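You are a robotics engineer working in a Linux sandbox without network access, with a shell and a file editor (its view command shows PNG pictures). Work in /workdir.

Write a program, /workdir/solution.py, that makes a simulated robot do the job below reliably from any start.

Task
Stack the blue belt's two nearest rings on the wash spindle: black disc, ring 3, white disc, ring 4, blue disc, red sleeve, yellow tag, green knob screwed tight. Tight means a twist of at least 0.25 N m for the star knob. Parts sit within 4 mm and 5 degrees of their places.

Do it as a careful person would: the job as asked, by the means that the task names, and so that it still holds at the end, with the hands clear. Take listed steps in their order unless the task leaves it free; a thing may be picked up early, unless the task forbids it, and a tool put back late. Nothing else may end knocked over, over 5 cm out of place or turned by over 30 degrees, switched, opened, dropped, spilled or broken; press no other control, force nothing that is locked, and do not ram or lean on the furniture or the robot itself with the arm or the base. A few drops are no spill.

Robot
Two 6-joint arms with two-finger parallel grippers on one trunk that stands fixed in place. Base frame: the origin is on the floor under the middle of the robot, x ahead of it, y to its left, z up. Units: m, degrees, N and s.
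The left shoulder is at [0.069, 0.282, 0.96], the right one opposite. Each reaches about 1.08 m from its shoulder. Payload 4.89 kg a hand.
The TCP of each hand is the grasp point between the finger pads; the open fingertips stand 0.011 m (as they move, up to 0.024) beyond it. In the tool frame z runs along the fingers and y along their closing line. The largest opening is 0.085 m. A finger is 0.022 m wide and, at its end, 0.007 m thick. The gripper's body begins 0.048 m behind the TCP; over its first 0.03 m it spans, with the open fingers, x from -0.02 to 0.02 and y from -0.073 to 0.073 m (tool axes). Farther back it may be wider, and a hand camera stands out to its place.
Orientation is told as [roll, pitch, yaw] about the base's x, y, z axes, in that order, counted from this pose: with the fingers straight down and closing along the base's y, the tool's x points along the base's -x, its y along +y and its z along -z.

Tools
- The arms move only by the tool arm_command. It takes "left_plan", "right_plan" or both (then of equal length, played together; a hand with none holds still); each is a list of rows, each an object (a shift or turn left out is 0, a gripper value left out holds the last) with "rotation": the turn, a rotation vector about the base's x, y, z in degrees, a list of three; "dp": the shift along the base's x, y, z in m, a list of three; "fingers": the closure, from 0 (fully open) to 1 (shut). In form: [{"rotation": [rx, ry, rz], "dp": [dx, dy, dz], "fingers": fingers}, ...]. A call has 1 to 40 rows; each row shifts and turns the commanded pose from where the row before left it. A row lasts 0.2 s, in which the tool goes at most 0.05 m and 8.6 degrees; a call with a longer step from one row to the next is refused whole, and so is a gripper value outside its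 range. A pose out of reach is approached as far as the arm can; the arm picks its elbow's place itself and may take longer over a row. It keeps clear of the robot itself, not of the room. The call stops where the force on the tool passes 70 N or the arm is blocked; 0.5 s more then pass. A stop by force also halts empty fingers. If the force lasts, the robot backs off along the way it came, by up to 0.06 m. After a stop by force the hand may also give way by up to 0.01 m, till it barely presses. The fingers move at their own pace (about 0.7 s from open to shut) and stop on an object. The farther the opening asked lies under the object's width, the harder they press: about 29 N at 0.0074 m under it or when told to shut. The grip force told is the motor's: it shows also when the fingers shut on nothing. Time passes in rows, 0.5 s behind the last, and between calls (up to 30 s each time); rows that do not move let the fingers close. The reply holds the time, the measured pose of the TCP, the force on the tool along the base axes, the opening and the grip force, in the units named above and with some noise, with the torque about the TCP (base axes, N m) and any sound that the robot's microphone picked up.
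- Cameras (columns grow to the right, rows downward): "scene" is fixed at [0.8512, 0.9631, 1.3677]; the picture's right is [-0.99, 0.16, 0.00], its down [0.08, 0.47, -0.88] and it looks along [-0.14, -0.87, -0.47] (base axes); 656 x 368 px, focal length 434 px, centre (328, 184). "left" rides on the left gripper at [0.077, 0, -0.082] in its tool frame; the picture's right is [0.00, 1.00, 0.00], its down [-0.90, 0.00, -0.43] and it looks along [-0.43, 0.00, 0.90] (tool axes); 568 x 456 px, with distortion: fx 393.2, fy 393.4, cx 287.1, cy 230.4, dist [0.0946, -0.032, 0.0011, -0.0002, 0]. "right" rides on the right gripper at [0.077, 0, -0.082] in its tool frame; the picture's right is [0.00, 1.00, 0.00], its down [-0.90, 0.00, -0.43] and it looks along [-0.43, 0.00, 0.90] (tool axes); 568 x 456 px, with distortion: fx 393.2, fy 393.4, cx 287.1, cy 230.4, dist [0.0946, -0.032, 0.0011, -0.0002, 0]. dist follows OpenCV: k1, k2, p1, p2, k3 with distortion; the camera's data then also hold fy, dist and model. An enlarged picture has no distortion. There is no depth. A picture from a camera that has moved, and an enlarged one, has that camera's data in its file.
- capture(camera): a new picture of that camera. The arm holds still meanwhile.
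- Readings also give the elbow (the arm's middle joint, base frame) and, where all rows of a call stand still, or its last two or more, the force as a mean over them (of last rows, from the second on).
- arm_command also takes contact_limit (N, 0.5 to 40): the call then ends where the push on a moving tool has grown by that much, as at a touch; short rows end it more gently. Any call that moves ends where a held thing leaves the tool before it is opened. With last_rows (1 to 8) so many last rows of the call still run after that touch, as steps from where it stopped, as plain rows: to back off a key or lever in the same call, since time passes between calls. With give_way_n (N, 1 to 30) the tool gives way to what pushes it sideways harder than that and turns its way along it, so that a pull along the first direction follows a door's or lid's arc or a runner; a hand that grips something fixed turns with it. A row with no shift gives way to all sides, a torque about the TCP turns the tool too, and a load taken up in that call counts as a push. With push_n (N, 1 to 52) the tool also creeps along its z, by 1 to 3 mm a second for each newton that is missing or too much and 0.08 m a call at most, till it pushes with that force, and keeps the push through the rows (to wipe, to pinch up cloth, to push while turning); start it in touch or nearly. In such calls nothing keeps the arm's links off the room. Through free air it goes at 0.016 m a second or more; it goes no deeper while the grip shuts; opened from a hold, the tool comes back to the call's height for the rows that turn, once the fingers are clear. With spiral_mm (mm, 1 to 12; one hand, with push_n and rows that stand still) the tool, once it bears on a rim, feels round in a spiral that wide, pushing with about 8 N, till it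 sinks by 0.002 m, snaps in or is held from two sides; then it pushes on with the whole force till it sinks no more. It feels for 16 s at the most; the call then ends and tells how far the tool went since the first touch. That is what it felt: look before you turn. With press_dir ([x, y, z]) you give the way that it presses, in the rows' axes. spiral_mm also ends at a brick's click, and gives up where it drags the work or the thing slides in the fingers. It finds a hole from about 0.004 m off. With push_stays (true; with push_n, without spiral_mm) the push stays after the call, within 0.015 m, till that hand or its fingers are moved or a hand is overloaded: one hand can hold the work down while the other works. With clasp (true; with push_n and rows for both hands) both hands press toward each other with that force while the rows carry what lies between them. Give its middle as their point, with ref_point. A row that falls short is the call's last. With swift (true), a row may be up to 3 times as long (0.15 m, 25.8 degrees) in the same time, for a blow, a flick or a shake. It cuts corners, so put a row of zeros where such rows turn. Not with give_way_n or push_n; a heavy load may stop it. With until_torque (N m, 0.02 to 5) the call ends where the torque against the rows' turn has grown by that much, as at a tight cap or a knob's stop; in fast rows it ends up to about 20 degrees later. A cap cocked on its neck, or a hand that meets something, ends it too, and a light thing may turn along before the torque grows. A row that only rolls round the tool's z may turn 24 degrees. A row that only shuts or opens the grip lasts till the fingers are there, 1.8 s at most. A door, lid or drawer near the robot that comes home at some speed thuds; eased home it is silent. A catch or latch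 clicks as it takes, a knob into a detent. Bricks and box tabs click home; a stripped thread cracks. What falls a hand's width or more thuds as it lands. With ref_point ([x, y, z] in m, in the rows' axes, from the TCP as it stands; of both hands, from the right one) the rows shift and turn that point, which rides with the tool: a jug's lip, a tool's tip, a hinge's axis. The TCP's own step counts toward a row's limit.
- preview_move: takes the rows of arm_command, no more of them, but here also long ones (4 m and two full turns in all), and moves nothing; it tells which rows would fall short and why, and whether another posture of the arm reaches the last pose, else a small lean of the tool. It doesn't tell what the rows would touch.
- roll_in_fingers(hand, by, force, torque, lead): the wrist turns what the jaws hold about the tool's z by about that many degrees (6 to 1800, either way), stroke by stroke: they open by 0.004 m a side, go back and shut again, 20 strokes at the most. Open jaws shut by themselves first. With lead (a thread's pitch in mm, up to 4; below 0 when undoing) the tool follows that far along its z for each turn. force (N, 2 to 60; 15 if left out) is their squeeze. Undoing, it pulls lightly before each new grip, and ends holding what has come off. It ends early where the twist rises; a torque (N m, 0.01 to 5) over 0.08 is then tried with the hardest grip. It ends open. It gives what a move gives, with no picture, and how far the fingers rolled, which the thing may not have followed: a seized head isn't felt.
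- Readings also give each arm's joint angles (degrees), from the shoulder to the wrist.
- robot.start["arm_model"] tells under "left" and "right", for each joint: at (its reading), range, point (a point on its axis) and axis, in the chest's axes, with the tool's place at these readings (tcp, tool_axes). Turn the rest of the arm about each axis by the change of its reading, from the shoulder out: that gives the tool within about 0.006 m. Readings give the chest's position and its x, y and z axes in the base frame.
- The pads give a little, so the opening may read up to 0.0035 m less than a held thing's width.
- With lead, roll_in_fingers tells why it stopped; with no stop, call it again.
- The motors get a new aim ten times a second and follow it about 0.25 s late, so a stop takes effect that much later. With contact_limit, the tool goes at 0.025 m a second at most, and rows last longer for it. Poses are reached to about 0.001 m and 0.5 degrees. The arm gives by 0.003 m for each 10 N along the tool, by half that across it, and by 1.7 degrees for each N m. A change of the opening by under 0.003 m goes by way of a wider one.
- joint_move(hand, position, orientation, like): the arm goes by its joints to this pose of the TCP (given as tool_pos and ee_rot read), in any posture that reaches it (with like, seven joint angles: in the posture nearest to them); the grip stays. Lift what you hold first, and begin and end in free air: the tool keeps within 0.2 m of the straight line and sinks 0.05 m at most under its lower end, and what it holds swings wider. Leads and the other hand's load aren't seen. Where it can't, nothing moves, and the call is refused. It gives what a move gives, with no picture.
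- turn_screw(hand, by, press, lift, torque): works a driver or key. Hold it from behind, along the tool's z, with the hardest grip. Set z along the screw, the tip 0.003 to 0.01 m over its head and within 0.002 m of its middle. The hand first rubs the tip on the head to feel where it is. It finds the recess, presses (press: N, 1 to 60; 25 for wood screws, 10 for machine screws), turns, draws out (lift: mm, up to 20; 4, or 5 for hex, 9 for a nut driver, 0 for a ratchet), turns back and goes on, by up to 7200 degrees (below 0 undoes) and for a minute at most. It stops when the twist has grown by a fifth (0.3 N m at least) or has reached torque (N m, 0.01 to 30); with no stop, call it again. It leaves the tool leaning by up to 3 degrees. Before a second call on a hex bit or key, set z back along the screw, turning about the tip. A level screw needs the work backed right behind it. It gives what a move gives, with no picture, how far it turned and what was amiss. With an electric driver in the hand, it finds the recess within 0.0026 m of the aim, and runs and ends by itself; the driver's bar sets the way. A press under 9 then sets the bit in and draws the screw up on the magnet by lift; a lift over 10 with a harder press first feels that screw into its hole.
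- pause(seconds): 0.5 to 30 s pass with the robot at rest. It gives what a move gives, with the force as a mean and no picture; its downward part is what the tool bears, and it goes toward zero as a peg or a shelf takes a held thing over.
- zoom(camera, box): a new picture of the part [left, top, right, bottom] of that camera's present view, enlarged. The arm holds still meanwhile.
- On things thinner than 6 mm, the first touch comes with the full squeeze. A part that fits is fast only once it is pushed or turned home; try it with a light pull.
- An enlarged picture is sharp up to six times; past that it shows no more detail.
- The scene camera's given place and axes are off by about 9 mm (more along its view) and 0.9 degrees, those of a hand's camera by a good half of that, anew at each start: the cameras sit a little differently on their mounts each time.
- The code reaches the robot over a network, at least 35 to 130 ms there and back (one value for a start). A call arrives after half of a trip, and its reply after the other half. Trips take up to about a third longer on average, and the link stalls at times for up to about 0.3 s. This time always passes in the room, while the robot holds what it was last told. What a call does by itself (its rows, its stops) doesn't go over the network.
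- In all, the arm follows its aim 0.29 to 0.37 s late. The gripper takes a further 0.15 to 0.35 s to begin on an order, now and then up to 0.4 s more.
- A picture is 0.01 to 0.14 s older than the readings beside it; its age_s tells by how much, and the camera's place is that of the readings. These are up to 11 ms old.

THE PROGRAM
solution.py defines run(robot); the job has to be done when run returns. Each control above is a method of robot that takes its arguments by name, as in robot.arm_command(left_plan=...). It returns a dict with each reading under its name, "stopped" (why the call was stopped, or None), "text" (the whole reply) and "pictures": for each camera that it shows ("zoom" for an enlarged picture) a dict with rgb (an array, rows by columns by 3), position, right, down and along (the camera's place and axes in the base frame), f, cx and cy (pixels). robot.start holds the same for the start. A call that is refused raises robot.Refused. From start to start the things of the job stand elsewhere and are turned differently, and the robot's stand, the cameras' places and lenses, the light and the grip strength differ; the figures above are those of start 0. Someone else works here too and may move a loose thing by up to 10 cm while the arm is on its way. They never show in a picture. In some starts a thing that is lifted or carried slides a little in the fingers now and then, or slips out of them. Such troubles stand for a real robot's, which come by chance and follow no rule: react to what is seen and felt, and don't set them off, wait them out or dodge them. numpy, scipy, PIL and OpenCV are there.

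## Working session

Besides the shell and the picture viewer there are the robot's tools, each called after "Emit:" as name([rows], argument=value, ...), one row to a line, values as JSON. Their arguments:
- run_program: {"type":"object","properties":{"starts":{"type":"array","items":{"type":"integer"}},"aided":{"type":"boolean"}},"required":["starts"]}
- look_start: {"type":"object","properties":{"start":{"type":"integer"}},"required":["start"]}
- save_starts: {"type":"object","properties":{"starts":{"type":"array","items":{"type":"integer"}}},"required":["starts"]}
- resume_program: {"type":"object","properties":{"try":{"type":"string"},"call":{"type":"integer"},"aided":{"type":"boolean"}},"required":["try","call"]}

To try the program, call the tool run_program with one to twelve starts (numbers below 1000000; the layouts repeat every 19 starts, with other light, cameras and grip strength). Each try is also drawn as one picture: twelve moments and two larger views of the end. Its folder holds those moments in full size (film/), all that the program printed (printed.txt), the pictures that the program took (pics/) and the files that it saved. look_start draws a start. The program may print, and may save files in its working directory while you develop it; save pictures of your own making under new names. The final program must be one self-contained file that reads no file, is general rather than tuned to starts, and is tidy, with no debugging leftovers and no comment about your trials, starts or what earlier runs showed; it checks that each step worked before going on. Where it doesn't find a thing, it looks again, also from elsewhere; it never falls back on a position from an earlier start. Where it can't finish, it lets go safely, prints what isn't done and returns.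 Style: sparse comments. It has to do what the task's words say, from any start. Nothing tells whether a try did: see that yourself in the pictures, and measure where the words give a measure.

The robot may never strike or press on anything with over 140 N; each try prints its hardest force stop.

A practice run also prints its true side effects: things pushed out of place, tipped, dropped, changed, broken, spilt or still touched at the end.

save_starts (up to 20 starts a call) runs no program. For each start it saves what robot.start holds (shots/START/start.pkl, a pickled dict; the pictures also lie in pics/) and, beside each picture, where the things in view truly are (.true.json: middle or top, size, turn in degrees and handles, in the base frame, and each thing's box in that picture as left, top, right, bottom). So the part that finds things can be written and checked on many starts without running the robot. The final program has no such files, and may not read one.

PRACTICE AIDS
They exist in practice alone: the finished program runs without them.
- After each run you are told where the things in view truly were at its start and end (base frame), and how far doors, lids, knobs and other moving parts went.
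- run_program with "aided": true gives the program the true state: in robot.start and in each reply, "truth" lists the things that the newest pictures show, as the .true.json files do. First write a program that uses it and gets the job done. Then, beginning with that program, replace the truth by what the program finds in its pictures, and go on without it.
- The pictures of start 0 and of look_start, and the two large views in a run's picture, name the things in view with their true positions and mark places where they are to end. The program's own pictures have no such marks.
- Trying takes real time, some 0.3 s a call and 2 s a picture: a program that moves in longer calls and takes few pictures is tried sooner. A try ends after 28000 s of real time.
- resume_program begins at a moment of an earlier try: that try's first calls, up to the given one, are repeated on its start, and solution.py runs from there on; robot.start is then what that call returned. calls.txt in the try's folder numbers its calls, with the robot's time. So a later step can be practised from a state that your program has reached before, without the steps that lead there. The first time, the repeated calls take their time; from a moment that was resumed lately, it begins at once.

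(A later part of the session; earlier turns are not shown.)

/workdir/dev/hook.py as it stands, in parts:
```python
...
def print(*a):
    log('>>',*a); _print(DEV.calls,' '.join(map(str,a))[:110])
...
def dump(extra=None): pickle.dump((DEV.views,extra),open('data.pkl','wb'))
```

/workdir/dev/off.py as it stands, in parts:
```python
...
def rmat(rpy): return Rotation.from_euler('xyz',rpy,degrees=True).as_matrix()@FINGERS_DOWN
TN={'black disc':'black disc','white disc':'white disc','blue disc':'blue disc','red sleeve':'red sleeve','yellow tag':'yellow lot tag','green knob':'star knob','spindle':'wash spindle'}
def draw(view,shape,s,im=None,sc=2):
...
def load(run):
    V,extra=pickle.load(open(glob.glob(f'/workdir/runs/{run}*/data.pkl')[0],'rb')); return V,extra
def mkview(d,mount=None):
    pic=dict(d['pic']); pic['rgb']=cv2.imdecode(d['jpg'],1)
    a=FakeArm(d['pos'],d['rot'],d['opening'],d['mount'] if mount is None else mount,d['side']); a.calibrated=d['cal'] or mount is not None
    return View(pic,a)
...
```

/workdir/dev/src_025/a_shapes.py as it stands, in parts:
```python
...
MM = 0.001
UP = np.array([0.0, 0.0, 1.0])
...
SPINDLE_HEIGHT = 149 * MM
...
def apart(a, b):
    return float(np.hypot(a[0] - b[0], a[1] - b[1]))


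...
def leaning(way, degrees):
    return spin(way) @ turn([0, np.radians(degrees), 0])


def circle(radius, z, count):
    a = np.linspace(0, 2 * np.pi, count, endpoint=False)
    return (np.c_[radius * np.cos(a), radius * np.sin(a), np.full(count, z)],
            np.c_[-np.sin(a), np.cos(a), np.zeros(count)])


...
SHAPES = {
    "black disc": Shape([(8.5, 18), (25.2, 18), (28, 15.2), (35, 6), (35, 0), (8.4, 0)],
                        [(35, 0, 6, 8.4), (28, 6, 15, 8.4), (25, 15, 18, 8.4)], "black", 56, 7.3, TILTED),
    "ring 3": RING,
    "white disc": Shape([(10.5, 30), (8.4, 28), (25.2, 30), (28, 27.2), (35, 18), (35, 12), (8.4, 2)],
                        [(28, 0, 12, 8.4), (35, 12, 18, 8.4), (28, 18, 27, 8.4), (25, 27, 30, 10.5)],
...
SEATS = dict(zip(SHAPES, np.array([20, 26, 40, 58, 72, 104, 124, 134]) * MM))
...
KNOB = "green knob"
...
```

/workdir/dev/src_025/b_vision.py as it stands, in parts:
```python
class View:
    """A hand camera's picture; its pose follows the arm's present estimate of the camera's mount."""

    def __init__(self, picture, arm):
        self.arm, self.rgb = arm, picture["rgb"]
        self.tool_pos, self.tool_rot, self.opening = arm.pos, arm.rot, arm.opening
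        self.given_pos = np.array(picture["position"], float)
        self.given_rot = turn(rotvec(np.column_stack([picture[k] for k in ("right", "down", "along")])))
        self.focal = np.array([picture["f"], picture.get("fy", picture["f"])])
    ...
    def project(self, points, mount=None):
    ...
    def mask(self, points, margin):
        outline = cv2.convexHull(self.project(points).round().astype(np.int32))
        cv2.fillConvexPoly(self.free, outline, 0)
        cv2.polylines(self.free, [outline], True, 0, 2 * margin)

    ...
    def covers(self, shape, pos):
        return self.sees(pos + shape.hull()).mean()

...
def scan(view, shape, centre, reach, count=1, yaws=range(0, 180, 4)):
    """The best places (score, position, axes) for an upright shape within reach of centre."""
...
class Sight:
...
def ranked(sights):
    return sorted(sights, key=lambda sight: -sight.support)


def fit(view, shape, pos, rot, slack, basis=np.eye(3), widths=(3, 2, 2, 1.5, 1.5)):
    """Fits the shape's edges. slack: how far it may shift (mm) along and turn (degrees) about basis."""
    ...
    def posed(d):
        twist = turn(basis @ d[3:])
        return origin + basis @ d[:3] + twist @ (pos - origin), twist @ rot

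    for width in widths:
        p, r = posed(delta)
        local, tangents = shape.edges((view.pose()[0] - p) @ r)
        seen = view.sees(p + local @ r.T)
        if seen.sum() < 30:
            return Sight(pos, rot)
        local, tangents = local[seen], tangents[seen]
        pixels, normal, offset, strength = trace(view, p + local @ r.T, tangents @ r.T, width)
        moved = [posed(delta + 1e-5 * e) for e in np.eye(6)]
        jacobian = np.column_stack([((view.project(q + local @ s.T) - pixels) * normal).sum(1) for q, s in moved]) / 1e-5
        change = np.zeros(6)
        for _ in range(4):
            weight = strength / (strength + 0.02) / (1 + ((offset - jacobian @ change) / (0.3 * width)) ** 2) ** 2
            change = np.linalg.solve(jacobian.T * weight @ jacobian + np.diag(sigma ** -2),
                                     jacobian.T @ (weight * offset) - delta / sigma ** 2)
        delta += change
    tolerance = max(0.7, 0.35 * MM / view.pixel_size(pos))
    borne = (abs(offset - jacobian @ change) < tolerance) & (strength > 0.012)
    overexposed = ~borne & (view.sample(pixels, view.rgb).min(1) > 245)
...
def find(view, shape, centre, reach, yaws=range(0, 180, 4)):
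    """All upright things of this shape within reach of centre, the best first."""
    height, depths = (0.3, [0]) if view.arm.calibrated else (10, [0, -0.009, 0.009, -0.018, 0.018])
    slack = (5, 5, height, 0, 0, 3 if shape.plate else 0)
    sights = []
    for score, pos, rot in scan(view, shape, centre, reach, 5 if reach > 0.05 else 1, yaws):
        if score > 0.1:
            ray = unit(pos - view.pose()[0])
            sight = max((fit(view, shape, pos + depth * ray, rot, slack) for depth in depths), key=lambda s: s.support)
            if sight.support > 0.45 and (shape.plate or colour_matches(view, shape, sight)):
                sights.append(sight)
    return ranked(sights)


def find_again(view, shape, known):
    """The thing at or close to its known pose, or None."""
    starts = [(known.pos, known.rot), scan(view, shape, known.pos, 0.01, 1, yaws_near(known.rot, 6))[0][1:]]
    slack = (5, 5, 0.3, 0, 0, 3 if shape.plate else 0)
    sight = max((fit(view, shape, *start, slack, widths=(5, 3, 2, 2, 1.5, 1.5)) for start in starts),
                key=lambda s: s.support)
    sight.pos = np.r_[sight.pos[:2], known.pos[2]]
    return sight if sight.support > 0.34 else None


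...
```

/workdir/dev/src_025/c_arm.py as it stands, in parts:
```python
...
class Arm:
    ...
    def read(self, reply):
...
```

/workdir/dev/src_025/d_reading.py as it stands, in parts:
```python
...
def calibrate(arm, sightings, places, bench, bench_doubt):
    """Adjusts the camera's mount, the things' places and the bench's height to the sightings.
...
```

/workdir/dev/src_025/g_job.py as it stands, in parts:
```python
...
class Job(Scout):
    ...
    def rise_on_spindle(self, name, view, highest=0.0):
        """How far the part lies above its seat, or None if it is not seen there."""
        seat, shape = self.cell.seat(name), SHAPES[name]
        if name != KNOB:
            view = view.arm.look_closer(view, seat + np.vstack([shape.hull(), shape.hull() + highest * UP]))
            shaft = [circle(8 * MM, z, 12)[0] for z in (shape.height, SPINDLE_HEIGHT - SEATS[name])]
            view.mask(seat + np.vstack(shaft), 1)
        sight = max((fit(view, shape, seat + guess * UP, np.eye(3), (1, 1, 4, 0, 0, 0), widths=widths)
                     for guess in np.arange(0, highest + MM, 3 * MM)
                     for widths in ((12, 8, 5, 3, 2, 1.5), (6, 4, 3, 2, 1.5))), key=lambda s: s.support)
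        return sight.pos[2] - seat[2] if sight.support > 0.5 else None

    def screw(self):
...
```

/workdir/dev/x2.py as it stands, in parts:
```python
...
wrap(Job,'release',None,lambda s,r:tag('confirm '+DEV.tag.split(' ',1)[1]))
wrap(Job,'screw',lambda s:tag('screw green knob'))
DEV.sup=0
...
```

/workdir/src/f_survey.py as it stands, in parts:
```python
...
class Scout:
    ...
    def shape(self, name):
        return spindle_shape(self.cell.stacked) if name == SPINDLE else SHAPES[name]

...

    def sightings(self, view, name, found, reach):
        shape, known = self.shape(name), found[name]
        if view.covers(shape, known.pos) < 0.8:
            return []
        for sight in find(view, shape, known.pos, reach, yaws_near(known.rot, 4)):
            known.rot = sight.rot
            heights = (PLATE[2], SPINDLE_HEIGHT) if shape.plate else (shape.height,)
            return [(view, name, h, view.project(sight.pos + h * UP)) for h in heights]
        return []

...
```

View /tmp/m.png

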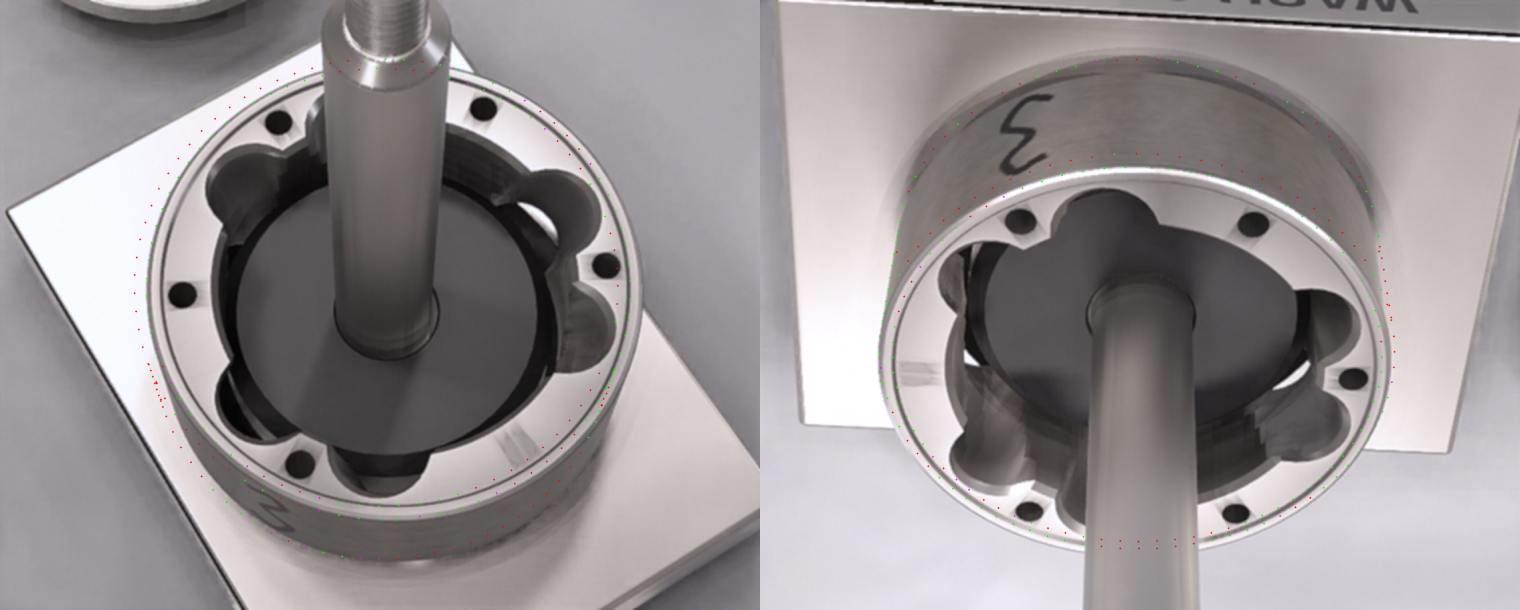

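```bash
cd /workdir; cat > dev/t39.py <<'P'
exec(open('dev/off.py').read())
cv2.setNumThreads(1)
rng=np.random.default_rng(0); R={}
def old(view,shape,seat): return max((fit(view,shape,seat,np.eye(3),(1,1,4,0,0,0),widths=w) for w in ((12,8,5,3,2,1.5),(6,4,3,2,1.5))),key=lambda s:s.support)
def scanned(view,shape,seat): return max((fit(view,shape,p,np.eye(3),(1,1,4,0,0,0),widths=w) for p in (seat,scan(view,shape,seat,4*MM)[0][1]) for w in ((12,8,5,3,2,1.5),(6,4,3,2,1.5))),key=lambda s:s.support)
def grid(view,shape,seat): return max((fit(view,shape,seat+[dx,dy,0],np.eye(3),(1,1,4,0,0,0),widths=(8,5,3,2,1.5)) for dx,dy in product((-1.5*MM,0,1.5*MM),repeat=2)),key=lambda s:s.support)
for f in sorted(glob.glob('runs/02[015]*/data.pkl'))[int(sys.argv[1])::2]:
    try: V,ex=pickle.load(open(f,'rb'))
    except Exception: continue
    for d in V:
        if not d['tag'].startswith('confirm') or d['pic']['f']<500: continue
        n=d['tag'][8:]; sp=[x for x in d['truth'] if x['name']=='wash spindle']
        if not sp: continue
        seat=np.r_[np.array(sp[0]['centre'][:2])+rng.normal(0,.0007,2),ex['bench']]+UP*SEATS[n]; shape=SHAPES[n]; v=mkview(d)
        if v.covers(shape,seat)<.3: continue
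        v.mask(seat+np.vstack([circle(8*MM,z,12)[0] for z in (shape.height,SPINDLE_HEIGHT-SEATS[n])]),1)
        for g in (old,scanned,grid):
            s=g(v,shape,seat); R.setdefault((n,g.__name__),[]).append((s.support,(s.pos[2]-seat[2])*1e3))
pickle.dump(R,open('/tmp/r%s.pkl'%sys.argv[1],'wb'))
P
(OMP_NUM_THREADS=1 python3 dev/t39.py 0 & OMP_NUM_THREADS=1 python3 dev/t39.py 1; wait); python3 - <<'P'
import pickle,numpy as np
A,B=(pickle.load(open('/tmp/r%d.pkl'%i,'rb')) for i in (0,1))
for k in A:
    x=np.array(A[k]+B.get(k,[])); print('%-11s %-8s'%k,len(x),'sup',np.sort(x[:,0])[:4].round(2),'med %.2f'%np.median(x[:,0]),'rise',np.sort(x[:,1])[[0,1,-2,-1]].round(1))
P
```

```text
black disc  old      36 sup [0.42 0.45 0.61 0.75] med 0.89 rise [-1.7 -1.2  2.4  3.2]
black disc  scanned  36 sup [0.75 0.77 0.79 0.79] med 0.90 rise [-1.6 -1.5  1.3  1.8]
black disc  grid     36 sup [0.71 0.73 0.79 0.81] med 0.89 rise [-1.4 -1.4  1.4  1.7]
ring 3      old      36 sup [0.46 0.47 0.48 0.49] med 0.94 rise [-3.3 -3.3  2.   2.8]
ring 3      scanned  36 sup [0.89 0.9  0.93 0.93] med 0.96 rise [-2.3 -1.8 -0.8 -0.7]
ring 3      grid     36 sup [0.89 0.9  0.9  0.93] med 0.96 rise [-2.8 -2.4 -0.8 -0.7]
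white disc  old      36 sup [0.34 0.41 0.43 0.43] med 0.84 rise [-0.3 -0.2  5.6  6.8]
white disc  scanned  36 sup [0.77 0.79 0.79 0.82] med 0.88 rise [-0.3 -0.2  1.3  1.6]
white disc  grid     36 sup [0.77 0.79 0.8  0.81] med 0.88 rise [-0.3 -0.2  1.3  1.5]
ring 4      old      36 sup [0.49 0.5  0.55 0.59] med 0.92 rise [-2.9 -2.8  1.   1.5]
ring 4      scanned  36 sup [0.88 0.88 0.89 0.91] med 0.96 rise [-2.3 -1.6 -0.3 -0.1]
ring 4      grid     36 sup [0.67 0.67 0.88 0.88] med 0.95 rise [-3.  -2.8  0.8  1.1]
blue disc   old      36 sup [0.45 0.47 0.58 0.64] med 0.75 rise [-0.9 -0.6  4.7  4.8]
blue disc   scanned  36 sup [0.64 0.66 0.69 0.69] med 0.78 rise [-1.8 -1.6  3.8  4.1]
blue disc   grid     36 sup [0.71 0.72 0.75 0.75] med 0.80 rise [-1.  -0.9  1.8  4.1]
red sleeve  old      36 sup [0.17 0.22 0.26 0.27] med 0.76 rise [-2.4 -1.4  0.9  0.9]
red sleeve  scanned  36 sup [0.74 0.75 0.76 0.76] med 0.79 rise [-1.4 -1.   0.8  1.3]
red sleeve  grid     36 sup [0.38 0.73 0.75 0.75] med 0.79 rise [-1.2 -1.1  0.6  0.7]
yellow tag  old      36 sup [0.21 0.21 0.25 0.28] med 0.81 rise [-0.7 -0.7  1.2  1.7]
yellow tag  scanned  36 sup [0.62 0.79 0.8  0.8 ] med 0.82 rise [-0.8 -0.6  1.3  1.7]
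yellow tag  grid     36 sup [0.24 0.29 0.52 0.76] med 0.82 rise [-1.7 -1.4  1.2  1.7]
```

```bash
cd /workdir; cat > dev/t40.py <<'P'
exec(open('dev/off.py').read())
cv2.setNumThreads(1)
rng=np.random.default_rng(0); R={}; W=((12,8,5,3,2,1.5),(6,4,3,2,1.5))
def old(view,shape,seat,h): return ranked(fit(view,shape,seat+g*UP,np.eye(3),(1,1,4,0,0,0),widths=w) for g in np.arange(0,h+MM,3*MM) for w in W)[0]
def new(view,shape,seat,h): return ranked(fit(view,shape,p,np.eye(3),(1,1,4,0,0,0),widths=w) for g in np.arange(0,h+MM,3*MM) for p in (seat+g*UP,scan(view,shape,seat+g*UP,3*MM)[0][1]) for w in W)[0]
N=list(SHAPES)
for f in sorted(glob.glob('runs/02[015]*/data.pkl'))[int(sys.argv[1])::2]:
    try: V,ex=pickle.load(open(f,'rb'))
    except Exception: continue
    for d in V:
        sp=[x for x in d['truth'] if x['name']=='wash spindle']
        if not sp: continue
        base=np.r_[np.array(sp[0]['centre'][:2])+rng.normal(0,.0005,2),ex['bench']]
        if d['tag'].startswith('confirm') and d['pic']['f']>500 and d['tag'][8:] in N[:-1]:
            n=N[N.index(d['tag'][8:])+1]; seat=base+UP*SEATS[n]; shape=SHAPES[n]; v=mkview(d)
            if n!=KNOB: v.mask(seat+np.vstack([circle(8*MM,z,12)[0] for z in (shape.height,SPINDLE_HEIGHT-SEATS[n])]),1)
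            for g in (old,new):
                s=g(v,shape,seat,.009); R.setdefault(('absent '+n,g.__name__),[]).append((s.support,(s.pos[2]-seat[2])*1e3))
        elif d['tag'] in('screw green knob','confirm green knob'):
            k=[x for x in d['truth'] if x['name']=='star knob']
            if not k or apart(k[0]['centre'],base)>.01: continue
            seat=base+UP*SEATS[KNOB]; v=mkview(d)
            for g in (old,new):
                s=g(v,SHAPES[KNOB],seat,.012 if 'screw' in d['tag'] else 0); R.setdefault((d['tag'],g.__name__),[]).append((s.support,(s.pos[2]+.011-k[0]['centre'][2])*1e3))
pickle.dump(R,open('/tmp/r%s.pkl'%sys.argv[1],'wb'))
P
(OMP_NUM_THREADS=1 python3 dev/t40.py 0 & OMP_NUM_THREADS=1 python3 dev/t40.py 1; wait); python3 - <<'P'
import pickle,numpy as np
A,B=(pickle.load(open('/tmp/r%d.pkl'%i,'rb')) for i in (0,1))
for k in A:
    x=np.array(A[k]+B.get(k,[])); print('%-19s %-4s'%k,len(x),'sup',np.sort(x[:,0])[[0,1,-3,-2,-1]].round(2),'med %.2f'%np.median(x[:,0]),'rise',np.sort(x[:,1])[[0,1,-2,-1]].round(1))
P
```

```text
absent ring 3       old  36 sup [0.14 0.17 0.32 0.35 0.35] med 0.24 rise [-1.3 -1.  10.9 11.3]
absent ring 3       new  36 sup [0.15 0.2  0.4  0.42 0.43] med 0.29 rise [-1.3  0.7 11.7 11.9]
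absent white disc   old  36 sup [0.28 0.29 0.4  0.43 0.45] med 0.33 rise [ 0.7  1.2 10.1 10.9]
absent white disc   new  36 sup [0.3  0.31 0.45 0.5  0.54] med 0.36 rise [-0.4  0.4 12.7 14.3]
absent ring 4       old  36 sup [0.35 0.36 0.52 0.53 0.54] med 0.40 rise [-7.  -6.6  9.2 11.7]
absent ring 4       new  36 sup [0.35 0.37 0.53 0.54 0.55] med 0.42 rise [-7.  -6.6 10.7 11.4]
absent blue disc    old  36 sup [0.28 0.29 0.45 0.48 0.5 ] med 0.38 rise [-0.5 -0.1  6.5  9.8]
absent blue disc    new  36 sup [0.35 0.36 0.51 0.53 0.58] med 0.47 rise [ 0.2  0.8 10.4 10.6]
absent red sleeve   old  36 sup [0.09 0.09 0.16 0.17 0.17] med 0.12 rise [-1.7 -0.7 11.  11.2]
absent red sleeve   new  36 sup [0.11 0.11 0.18 0.18 0.26] med 0.14 rise [-1.7 -1.5 10.3 10.6]
absent yellow tag   old  36 sup [0.13 0.13 0.22 0.23 0.3 ] med 0.16 rise [-2.  -0.9  9.3  9.9]
absent yellow tag   new  36 sup [0.16 0.17 0.32 0.35 0.35] med 0.28 rise [-2.7 -1.3  6.3  9.9]
absent green knob   old  36 sup [0.1  0.11 0.19 0.23 0.23] med 0.14 rise [-0.   0.1  9.3  9.7]
absent green knob   new  36 sup [0.12 0.12 0.22 0.23 0.29] med 0.15 rise [0.1 0.2 9.2 9.5]
screw green knob    old  108 sup [0.69 0.69 0.88 0.88 0.89] med 0.79 rise [-1.4 -1.3  1.2  1.8]
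screw green knob    new  108 sup [0.69 0.72 0.89 0.9  0.91] med 0.82 rise [-1.4 -1.3  1.2  1.8]
confirm green knob  old  36 sup [0.66 0.66 0.81 0.82 0.82] med 0.75 rise [-1.3 -1.1  0.3  0.5]
confirm green knob  new  36 sup [0.66 0.66 0.81 0.82 0.83] med 0.76 rise [-1.3 -1.1  0.4  0.7]
```

```bash
cd /workdir; python3 - <<'P'
def sub(f,a,b):
    s=open(f).read(); assert s.count(a)==1,(f,a,s.count(a)); open(f,'w').write(s.replace(a,b))
sub('src/g_job.py','''        sight = max((fit(view, shape, seat + guess * UP, np.eye(3), (1, 1, 4, 0, 0, 0), widths=widths)
                     for guess in np.arange(0, highest + MM, 3 * MM)
                     for widths in ((12, 8, 5, 3, 2, 1.5), (6, 4, 3, 2, 1.5))), key=lambda s: s.support)
        return sight.pos[2] - seat[2] if sight.support > 0.5 else None
''','''        guesses = [seat + rise * UP for rise in np.arange(0, highest + MM, 3 * MM)]
        guesses += [scan(view, shape, guess, 3.5 * MM)[0][1] for guess in guesses]
        sight = ranked(fit(view, shape, guess, np.eye(3), (1, 1, 4, 0, 0, 0), widths=widths)
                       for guess in guesses for widths in ((12, 8, 5, 3, 2, 1.5), (6, 4, 3, 2, 1.5)))[0]
        return sight.pos[2] - seat[2] if sight.support > 0.6 else None
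''')
sub('src/b_vision.py','''            sight = max((fit(view, shape, pos + depth * ray, rot, slack) for depth in depths), key=lambda s: s.support)
''','''            sight = ranked(fit(view, shape, pos + depth * ray, rot, slack) for depth in depths)[0]
''')
sub('src/b_vision.py','''    sight = max((fit(view, shape, *start, slack, widths=(5, 3, 2, 2, 1.5, 1.5)) for start in starts),
                key=lambda s: s.support)
''','''    sight = ranked(fit(view, shape, *start, slack, widths=(5, 3, 2, 2, 1.5, 1.5)) for start in starts)[0]
''')
P
dev/build.sh; awk 'length>120{print FILENAME": "$0}' src/*.py
```

```text
src/a_shapes.py: LEANS = [np.eye(3), *(leaning(way, lean) for lean in (14, 28, 45, 90) for way in range(0, 360, 30 if lean < 90 else 15))]
src/a_shapes.py:     "green knob": Shape([(5.3, 22), (17.4, 22), (19.8, 10)], [(20, 0, 10, 5), (17.4, 10, 22, 5)], "green", 39.5, 5, {0: 0}),
src/a_shapes.py:         balls += [(*p, 0) for p in product(*(np.linspace(a, b, int(abs(b - a) / 0.011) + 2) for a, b in zip(low, high)))]
src/b_vision.py:         jacobian = np.column_stack([((view.project(q + local @ s.T) - pixels) * normal).sum(1) for q, s in moved]) / 1e-5
src/c_arm.py:         count = int(max(np.linalg.norm(goal.pos - start.pos) / 0.04, np.hypot(last - first, goal.tilt - start.tilt) / 8))
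src/d_reading.py:         errors = [view.project(np.r_[spots[name], x[6] + height], x[:6]) - pixel for view, name, height, pixel in sightings]
src/f_survey.py:                 sightings = [item for view in views for name in found for item in self.sightings(view, name, found, reach)]
src/f_survey.py:                 places, error = calibrate(arm, sightings, {name: found[name].pos for name in found}, self.cell.bench, doubt)
src/g_job.py:         """Lowers the load until it bears on its seat. Where it catches on a rim, the hand feels round for the way on."""
```

```bash
cd /workdir; python3 - <<'P'
def sub(f,a,b):
    s=open(f).read(); assert s.count(a)==1,(f,a,s.count(a)); open(f,'w').write(s.replace(a,b))
sub('src/a_shapes.py','''LEANS = [np.eye(3), *(leaning(way, lean) for lean in (14, 28, 45, 90) for way in range(0, 360, 30 if lean < 90 else 15))]
''','')
sub('src/b_vision.py','''class View:''','''LEANS = [np.eye(3)] + [leaning(way, lean) for lean in (14, 28, 45, 90)
                       for way in range(0, 360, 30 if lean < 90 else 15)]


class View:''')
sub('src/a_shapes.py','''[(20, 0, 10, 5), (17.4, 10, 22, 5)], "green", 39.5, 5, {0: 0}),''','''[(20, 0, 10, 5), (17.4, 10, 22, 5)],
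                        "green", 39.5, 5, {0: 0}),''')
sub('src/a_shapes.py','''        balls += [(*p, 0) for p in product(*(np.linspace(a, b, int(abs(b - a) / 0.011) + 2) for a, b in zip(low, high)))]
''','''        grid = [np.linspace(a, b, int(abs(b - a) / 0.011) + 2) for a, b in zip(low, high)]
        balls += [(*point, 0) for point in product(*grid)]
''')
sub('src/b_vision.py','''        moved = [posed(delta + 1e-5 * e) for e in np.eye(6)]
        jacobian = np.column_stack([((view.project(q + local @ s.T) - pixels) * normal).sum(1) for q, s in moved]) / 1e-5
''','''        nudged = [view.project(q + local @ s.T) for q, s in (posed(delta + 1e-5 * e) for e in np.eye(6))]
        jacobian = ((np.array(nudged) - pixels) * normal).sum(2).T / 1e-5
''')
sub('src/c_arm.py','''        count = int(max(np.linalg.norm(goal.pos - start.pos) / 0.04, np.hypot(last - first, goal.tilt - start.tilt) / 8))
''','''        angle = np.hypot(last - first, goal.tilt - start.tilt)
        count = int(max(np.linalg.norm(goal.pos - start.pos) / 0.04, angle / 8))
''')
sub('src/d_reading.py','''x[:6]) - pixel for view, name, height, pixel in sightings]''','''x[:6]) - pixel
                  for view, name, height, pixel in sightings]''')
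sub('src/f_survey.py','''                sightings = [item for view in views for name in found for item in self.sightings(view, name, found, reach)]
''','''                sightings = [item for view, name in product(views, found)
                             for item in self.sightings(view, name, found[name], reach)]
''')
sub('src/f_survey.py','''    def sightings(self, view, name, found, reach):
        shape, known = self.shape(name), found[name]
''','''    def sightings(self, view, name, known, reach):
        shape = self.shape(name)
''')
sub('src/f_survey.py','''                places, error = calibrate(arm, sightings, {name: found[name].pos for name in found}, self.cell.bench, doubt)
''','''                places = {name: sight.pos for name, sight in found.items()}
                places, error = calibrate(arm, sightings, places, self.cell.bench, doubt)
''')
sub('src/g_job.py','''"""Lowers the load until it bears on its seat. Where it catches on a rim, the hand feels round for the way on."""''','''"""Lowers the load on to its seat. Where it catches on a rim, the hand feels round for the way on."""''')
P
dev/build.sh; awk 'length>120' solution.py; grep -n "#" solution.py; grep -n "open(\|pickle\|truth\|aided\|start [0-9]\|import " solution.py; python3 -c "import solution"; rm -rf __pycache__; wc -l solution.py; sed -n '/^class Job/,/def set_down/p;/def put_back/,$p' solution.py
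```

```text
127:# The hand's possible tilts and their merits. Low on the spindle only a tilted hand clears the shaft.
689:# The fixed machinery, in mm from the middle of the blue belt's near end: x from, x to, y from, y to, height.
820:    # The models of hand and machinery are generous, so a slight overlap is a last resort, guarded by touch.
850:# Rows of views over the bench, from the belt's near end: along it, across it, and the hand's yaw and tilt.
854:# Swing from the arm's heading, tilt, distance, and how far the aim lies back and aside.
2:from contextlib import suppress
3:from functools import lru_cache
4:from itertools import combinations, product
6:import cv2
7:import numpy as np
8:from scipy.optimize import least_squares
9:from scipy.spatial.transform import Rotation
1427 solution.py
class Job(Scout):
    def __init__(self, robot):
        super().__init__(robot)
        self.load, self.tight = None, False

    def stack(self, name):
        troubled = False
        for _ in range(12):
            try:
                if troubled:
                    self.recover(name)
                    troubled = False
                if name not in self.cell.stacked:
                    self.transfer(name)
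                if name in self.cell.stacked:
                    return
            except Retry as trouble:
                print(f"Trying again: {trouble}.")
                troubled = True
        raise GiveUp(f"the {name} could not be set on the spindle")

    def transfer(self, name):
        plan = plan_transfer(self.cell, self.arms, name)
        if not self.take(plan, name):
            return
        if plan.relay is not None:
            self.set_down(plan.relay, plan.set_yaw)
            return
        if not self.load_on_shaft():
            self.bring_over_spindle(plan.set_yaw)
        self.set_on_spindle()

    def take(self, plan, name):
        """Grips the part. Returns False if things have moved, so that the plan is out of date."""
        arm, shape, part = plan.arm, SHAPES[name], self.cell.parts[name]
        grasp = grasp_pose(shape, part.pos, plan.take_yaw, plan.tilt)
        self.approach(arm, name, grasp)
        seen, moved = self.refresh(arm.look(), part.pos, name)
        if moved:
            return False
        if not seen:
            raise Retry(f"the {name} is not where it was")
        self.go_down(arm, name, grasp.backed(0, shape.height - shape.finger_height + 0.015), 5 * MM)
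        sight = find_again(arm.look(), shape, part)
        if not sight:
            raise Retry(f"the {name} is not where it was")
        part.pos = sight.pos
        self.grip(arm, name, part, grasp_pose(shape, part.pos, plan.take_yaw, plan.tilt))
        return True

    def approach(self, arm, name, grasp):
        self.travel(arm, arm.within_reach(grasp.at_height(self.safe_height)))
        arm.set_fingers(SHAPES[name].span)

    def go_down(self, arm, name, goal, step):
        if arm.feel(goal, step, 6):
            raise Retry(f"the hand touched something on its way to the {name}")

    def grip(self, arm, name, sight, grasp):
        arm.settle(grasp.at_height(arm.pos[2]), MM)
        self.go_down(arm, name, grasp, 2.5 * MM)
        arm.settle(grasp, 0.8 * MM)
        arm.set_fingers(0)
        self.load = Load(arm, name, sight)
        self.load.pos[1] = 0
        self.load.check()

    def route(self, goal):
        """The way to goal, rising no higher and no sooner than it must."""
        load, arm = self.load, self.load.arm
        poses = [arm.pose, *arm.path(arm.pose, goal)]
        route, height = [], arm.pos[2] + 0.04
        for stretch in zip(poses, poses[1:] + [goal]):
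            while True:
                here, ahead = (arm.within_reach(pose.at_height(height)) for pose in stretch)
                balls = np.vstack([load.balls(here), load.balls(ahead)])
                if height > self.safe_height + 0.02 or self.cell.leaves_room(balls, load.name):
                    break
                height += 0.01
            route.append(here)
        return route + [goal]

    def carry(self, goal):
        load, arm, route = self.load, self.load.arm, self.route(goal)
        stopped = arm.feel(arm.pose.backed(0, 0.025), 5 * MM, 15)
        load.check()
        if stopped:
            raise Retry(f"the {load.name} did not come free")
        arm.move(*route, step=0.03)
        load.check()

    def set_down(self, pos, yaw):
    def put_back(self):
        """Sets the load down where it came from or, if it cannot be brought there, where it is."""
        load, arm = self.load, self.load.arm
        above_tip = arm.pose.backed(0, SPINDLE_HEIGHT + 0.01 - self.load_height())
        if arm.holds(load.shape) and not (self.load_on_shaft() and arm.feel(above_tip, 3 * MM, 12, give_way_n=2)):
            with suppress(Retry):
                self.set_down(load.origin, load.origin_yaw)
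        if self.load and arm.grips_anything():
            arm.feel(arm.pose.backed(0, -self.load_height() - 0.01), 3 * MM, 4)
            self.release()

    def let_go(self):
        if self.load:
            self.put_back()
        self.load = None
        for arm in self.arms:
            if arm.pos[2] < self.safe_height - 0.01:
                self.withdraw(arm)
            arm.set_fingers(FULL_OPENING)

    def recover(self, name):
        """Empties the hands and finds out where the spindle and the part are now."""
        cell, load = self.cell, self.load
        lost_at = load.sight.pos if load and not load.arm.holds(load.shape) else None
        self.let_go()
        near = np.r_[(cell.parts[name].pos if lost_at is None else lost_at)[:2], cell.bench]
        left_on_spindle = apart(near, cell.spindle.pos) < 0.04
        self.locate(SPINDLE)
        for yaw in (0, 50, -50) if left_on_spindle else ():
            view = self.look_at(cell.seat(name), 0.33, yaw, -12)
            if self.is_seated(name, view):
                return
            rise = self.rise_on_spindle(name, view, SPINDLE_HEIGHT - SEATS[name])
            if rise is not None:
                cell.parts[name].pos = cell.seat(name) + rise * UP
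                return
        self.lay_flat(name, near)
        self.locate(name, near)

    def lay_flat(self, name, near):
        """Moves the part to a free spot if it lies askew and a hand can get at it."""
        sight = self.find_askew(name, near)
        if sight and (plan := plan_righting(self.cell, self.arms, name, sight)):
            arm, grasp, spot, yaw = plan
            self.cell.parts[name].pos = np.r_[sight.pos[:2], self.cell.bench]
            self.approach(arm, name, grasp)
            self.go_down(arm, name, grasp.backed(0, 0.05), 5 * MM)
            self.grip(arm, name, sight, grasp)
            self.set_down(spot, yaw)

    def clear_hands(self):
        for _ in range(3):
            with suppress(Retry, self.robot.Refused):
                self.let_go()
                for arm in sorted(self.arms, key=lambda arm: arm.pos[2]):
                    self.fly(arm, arm.rest)
                return
        print("The hands could not be moved clear.")


def run(robot):
    job = Job(robot)
    try:
        for _ in range(2):
            with suppress(Retry):
                job.survey()
                break
        else:
            raise GiveUp("the hands were stopped while looking round")
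        for name in SHAPES:
            job.stack(name)
    except (GiveUp, robot.Refused) as trouble:
        print(f"Stopped: {trouble}.")
    job.clear_hands()
    missing = [name for name in SHAPES if name not in job.cell.stacked]
    print(f"Not done: {', '.join(missing)}." if missing else "All parts are stacked and the knob is tight.")
```

```bash
cd /workdir; cp -r src dev/src_026; cp solution.py dev/solution_026.py; md5sum solution.py; ls runs | sed 's/.*start//' | sort -n | uniq | tail -3
```

```text
09b1c8b9a1dbf81efc196b6c7d1892b0  solution.py
149
150
151
```

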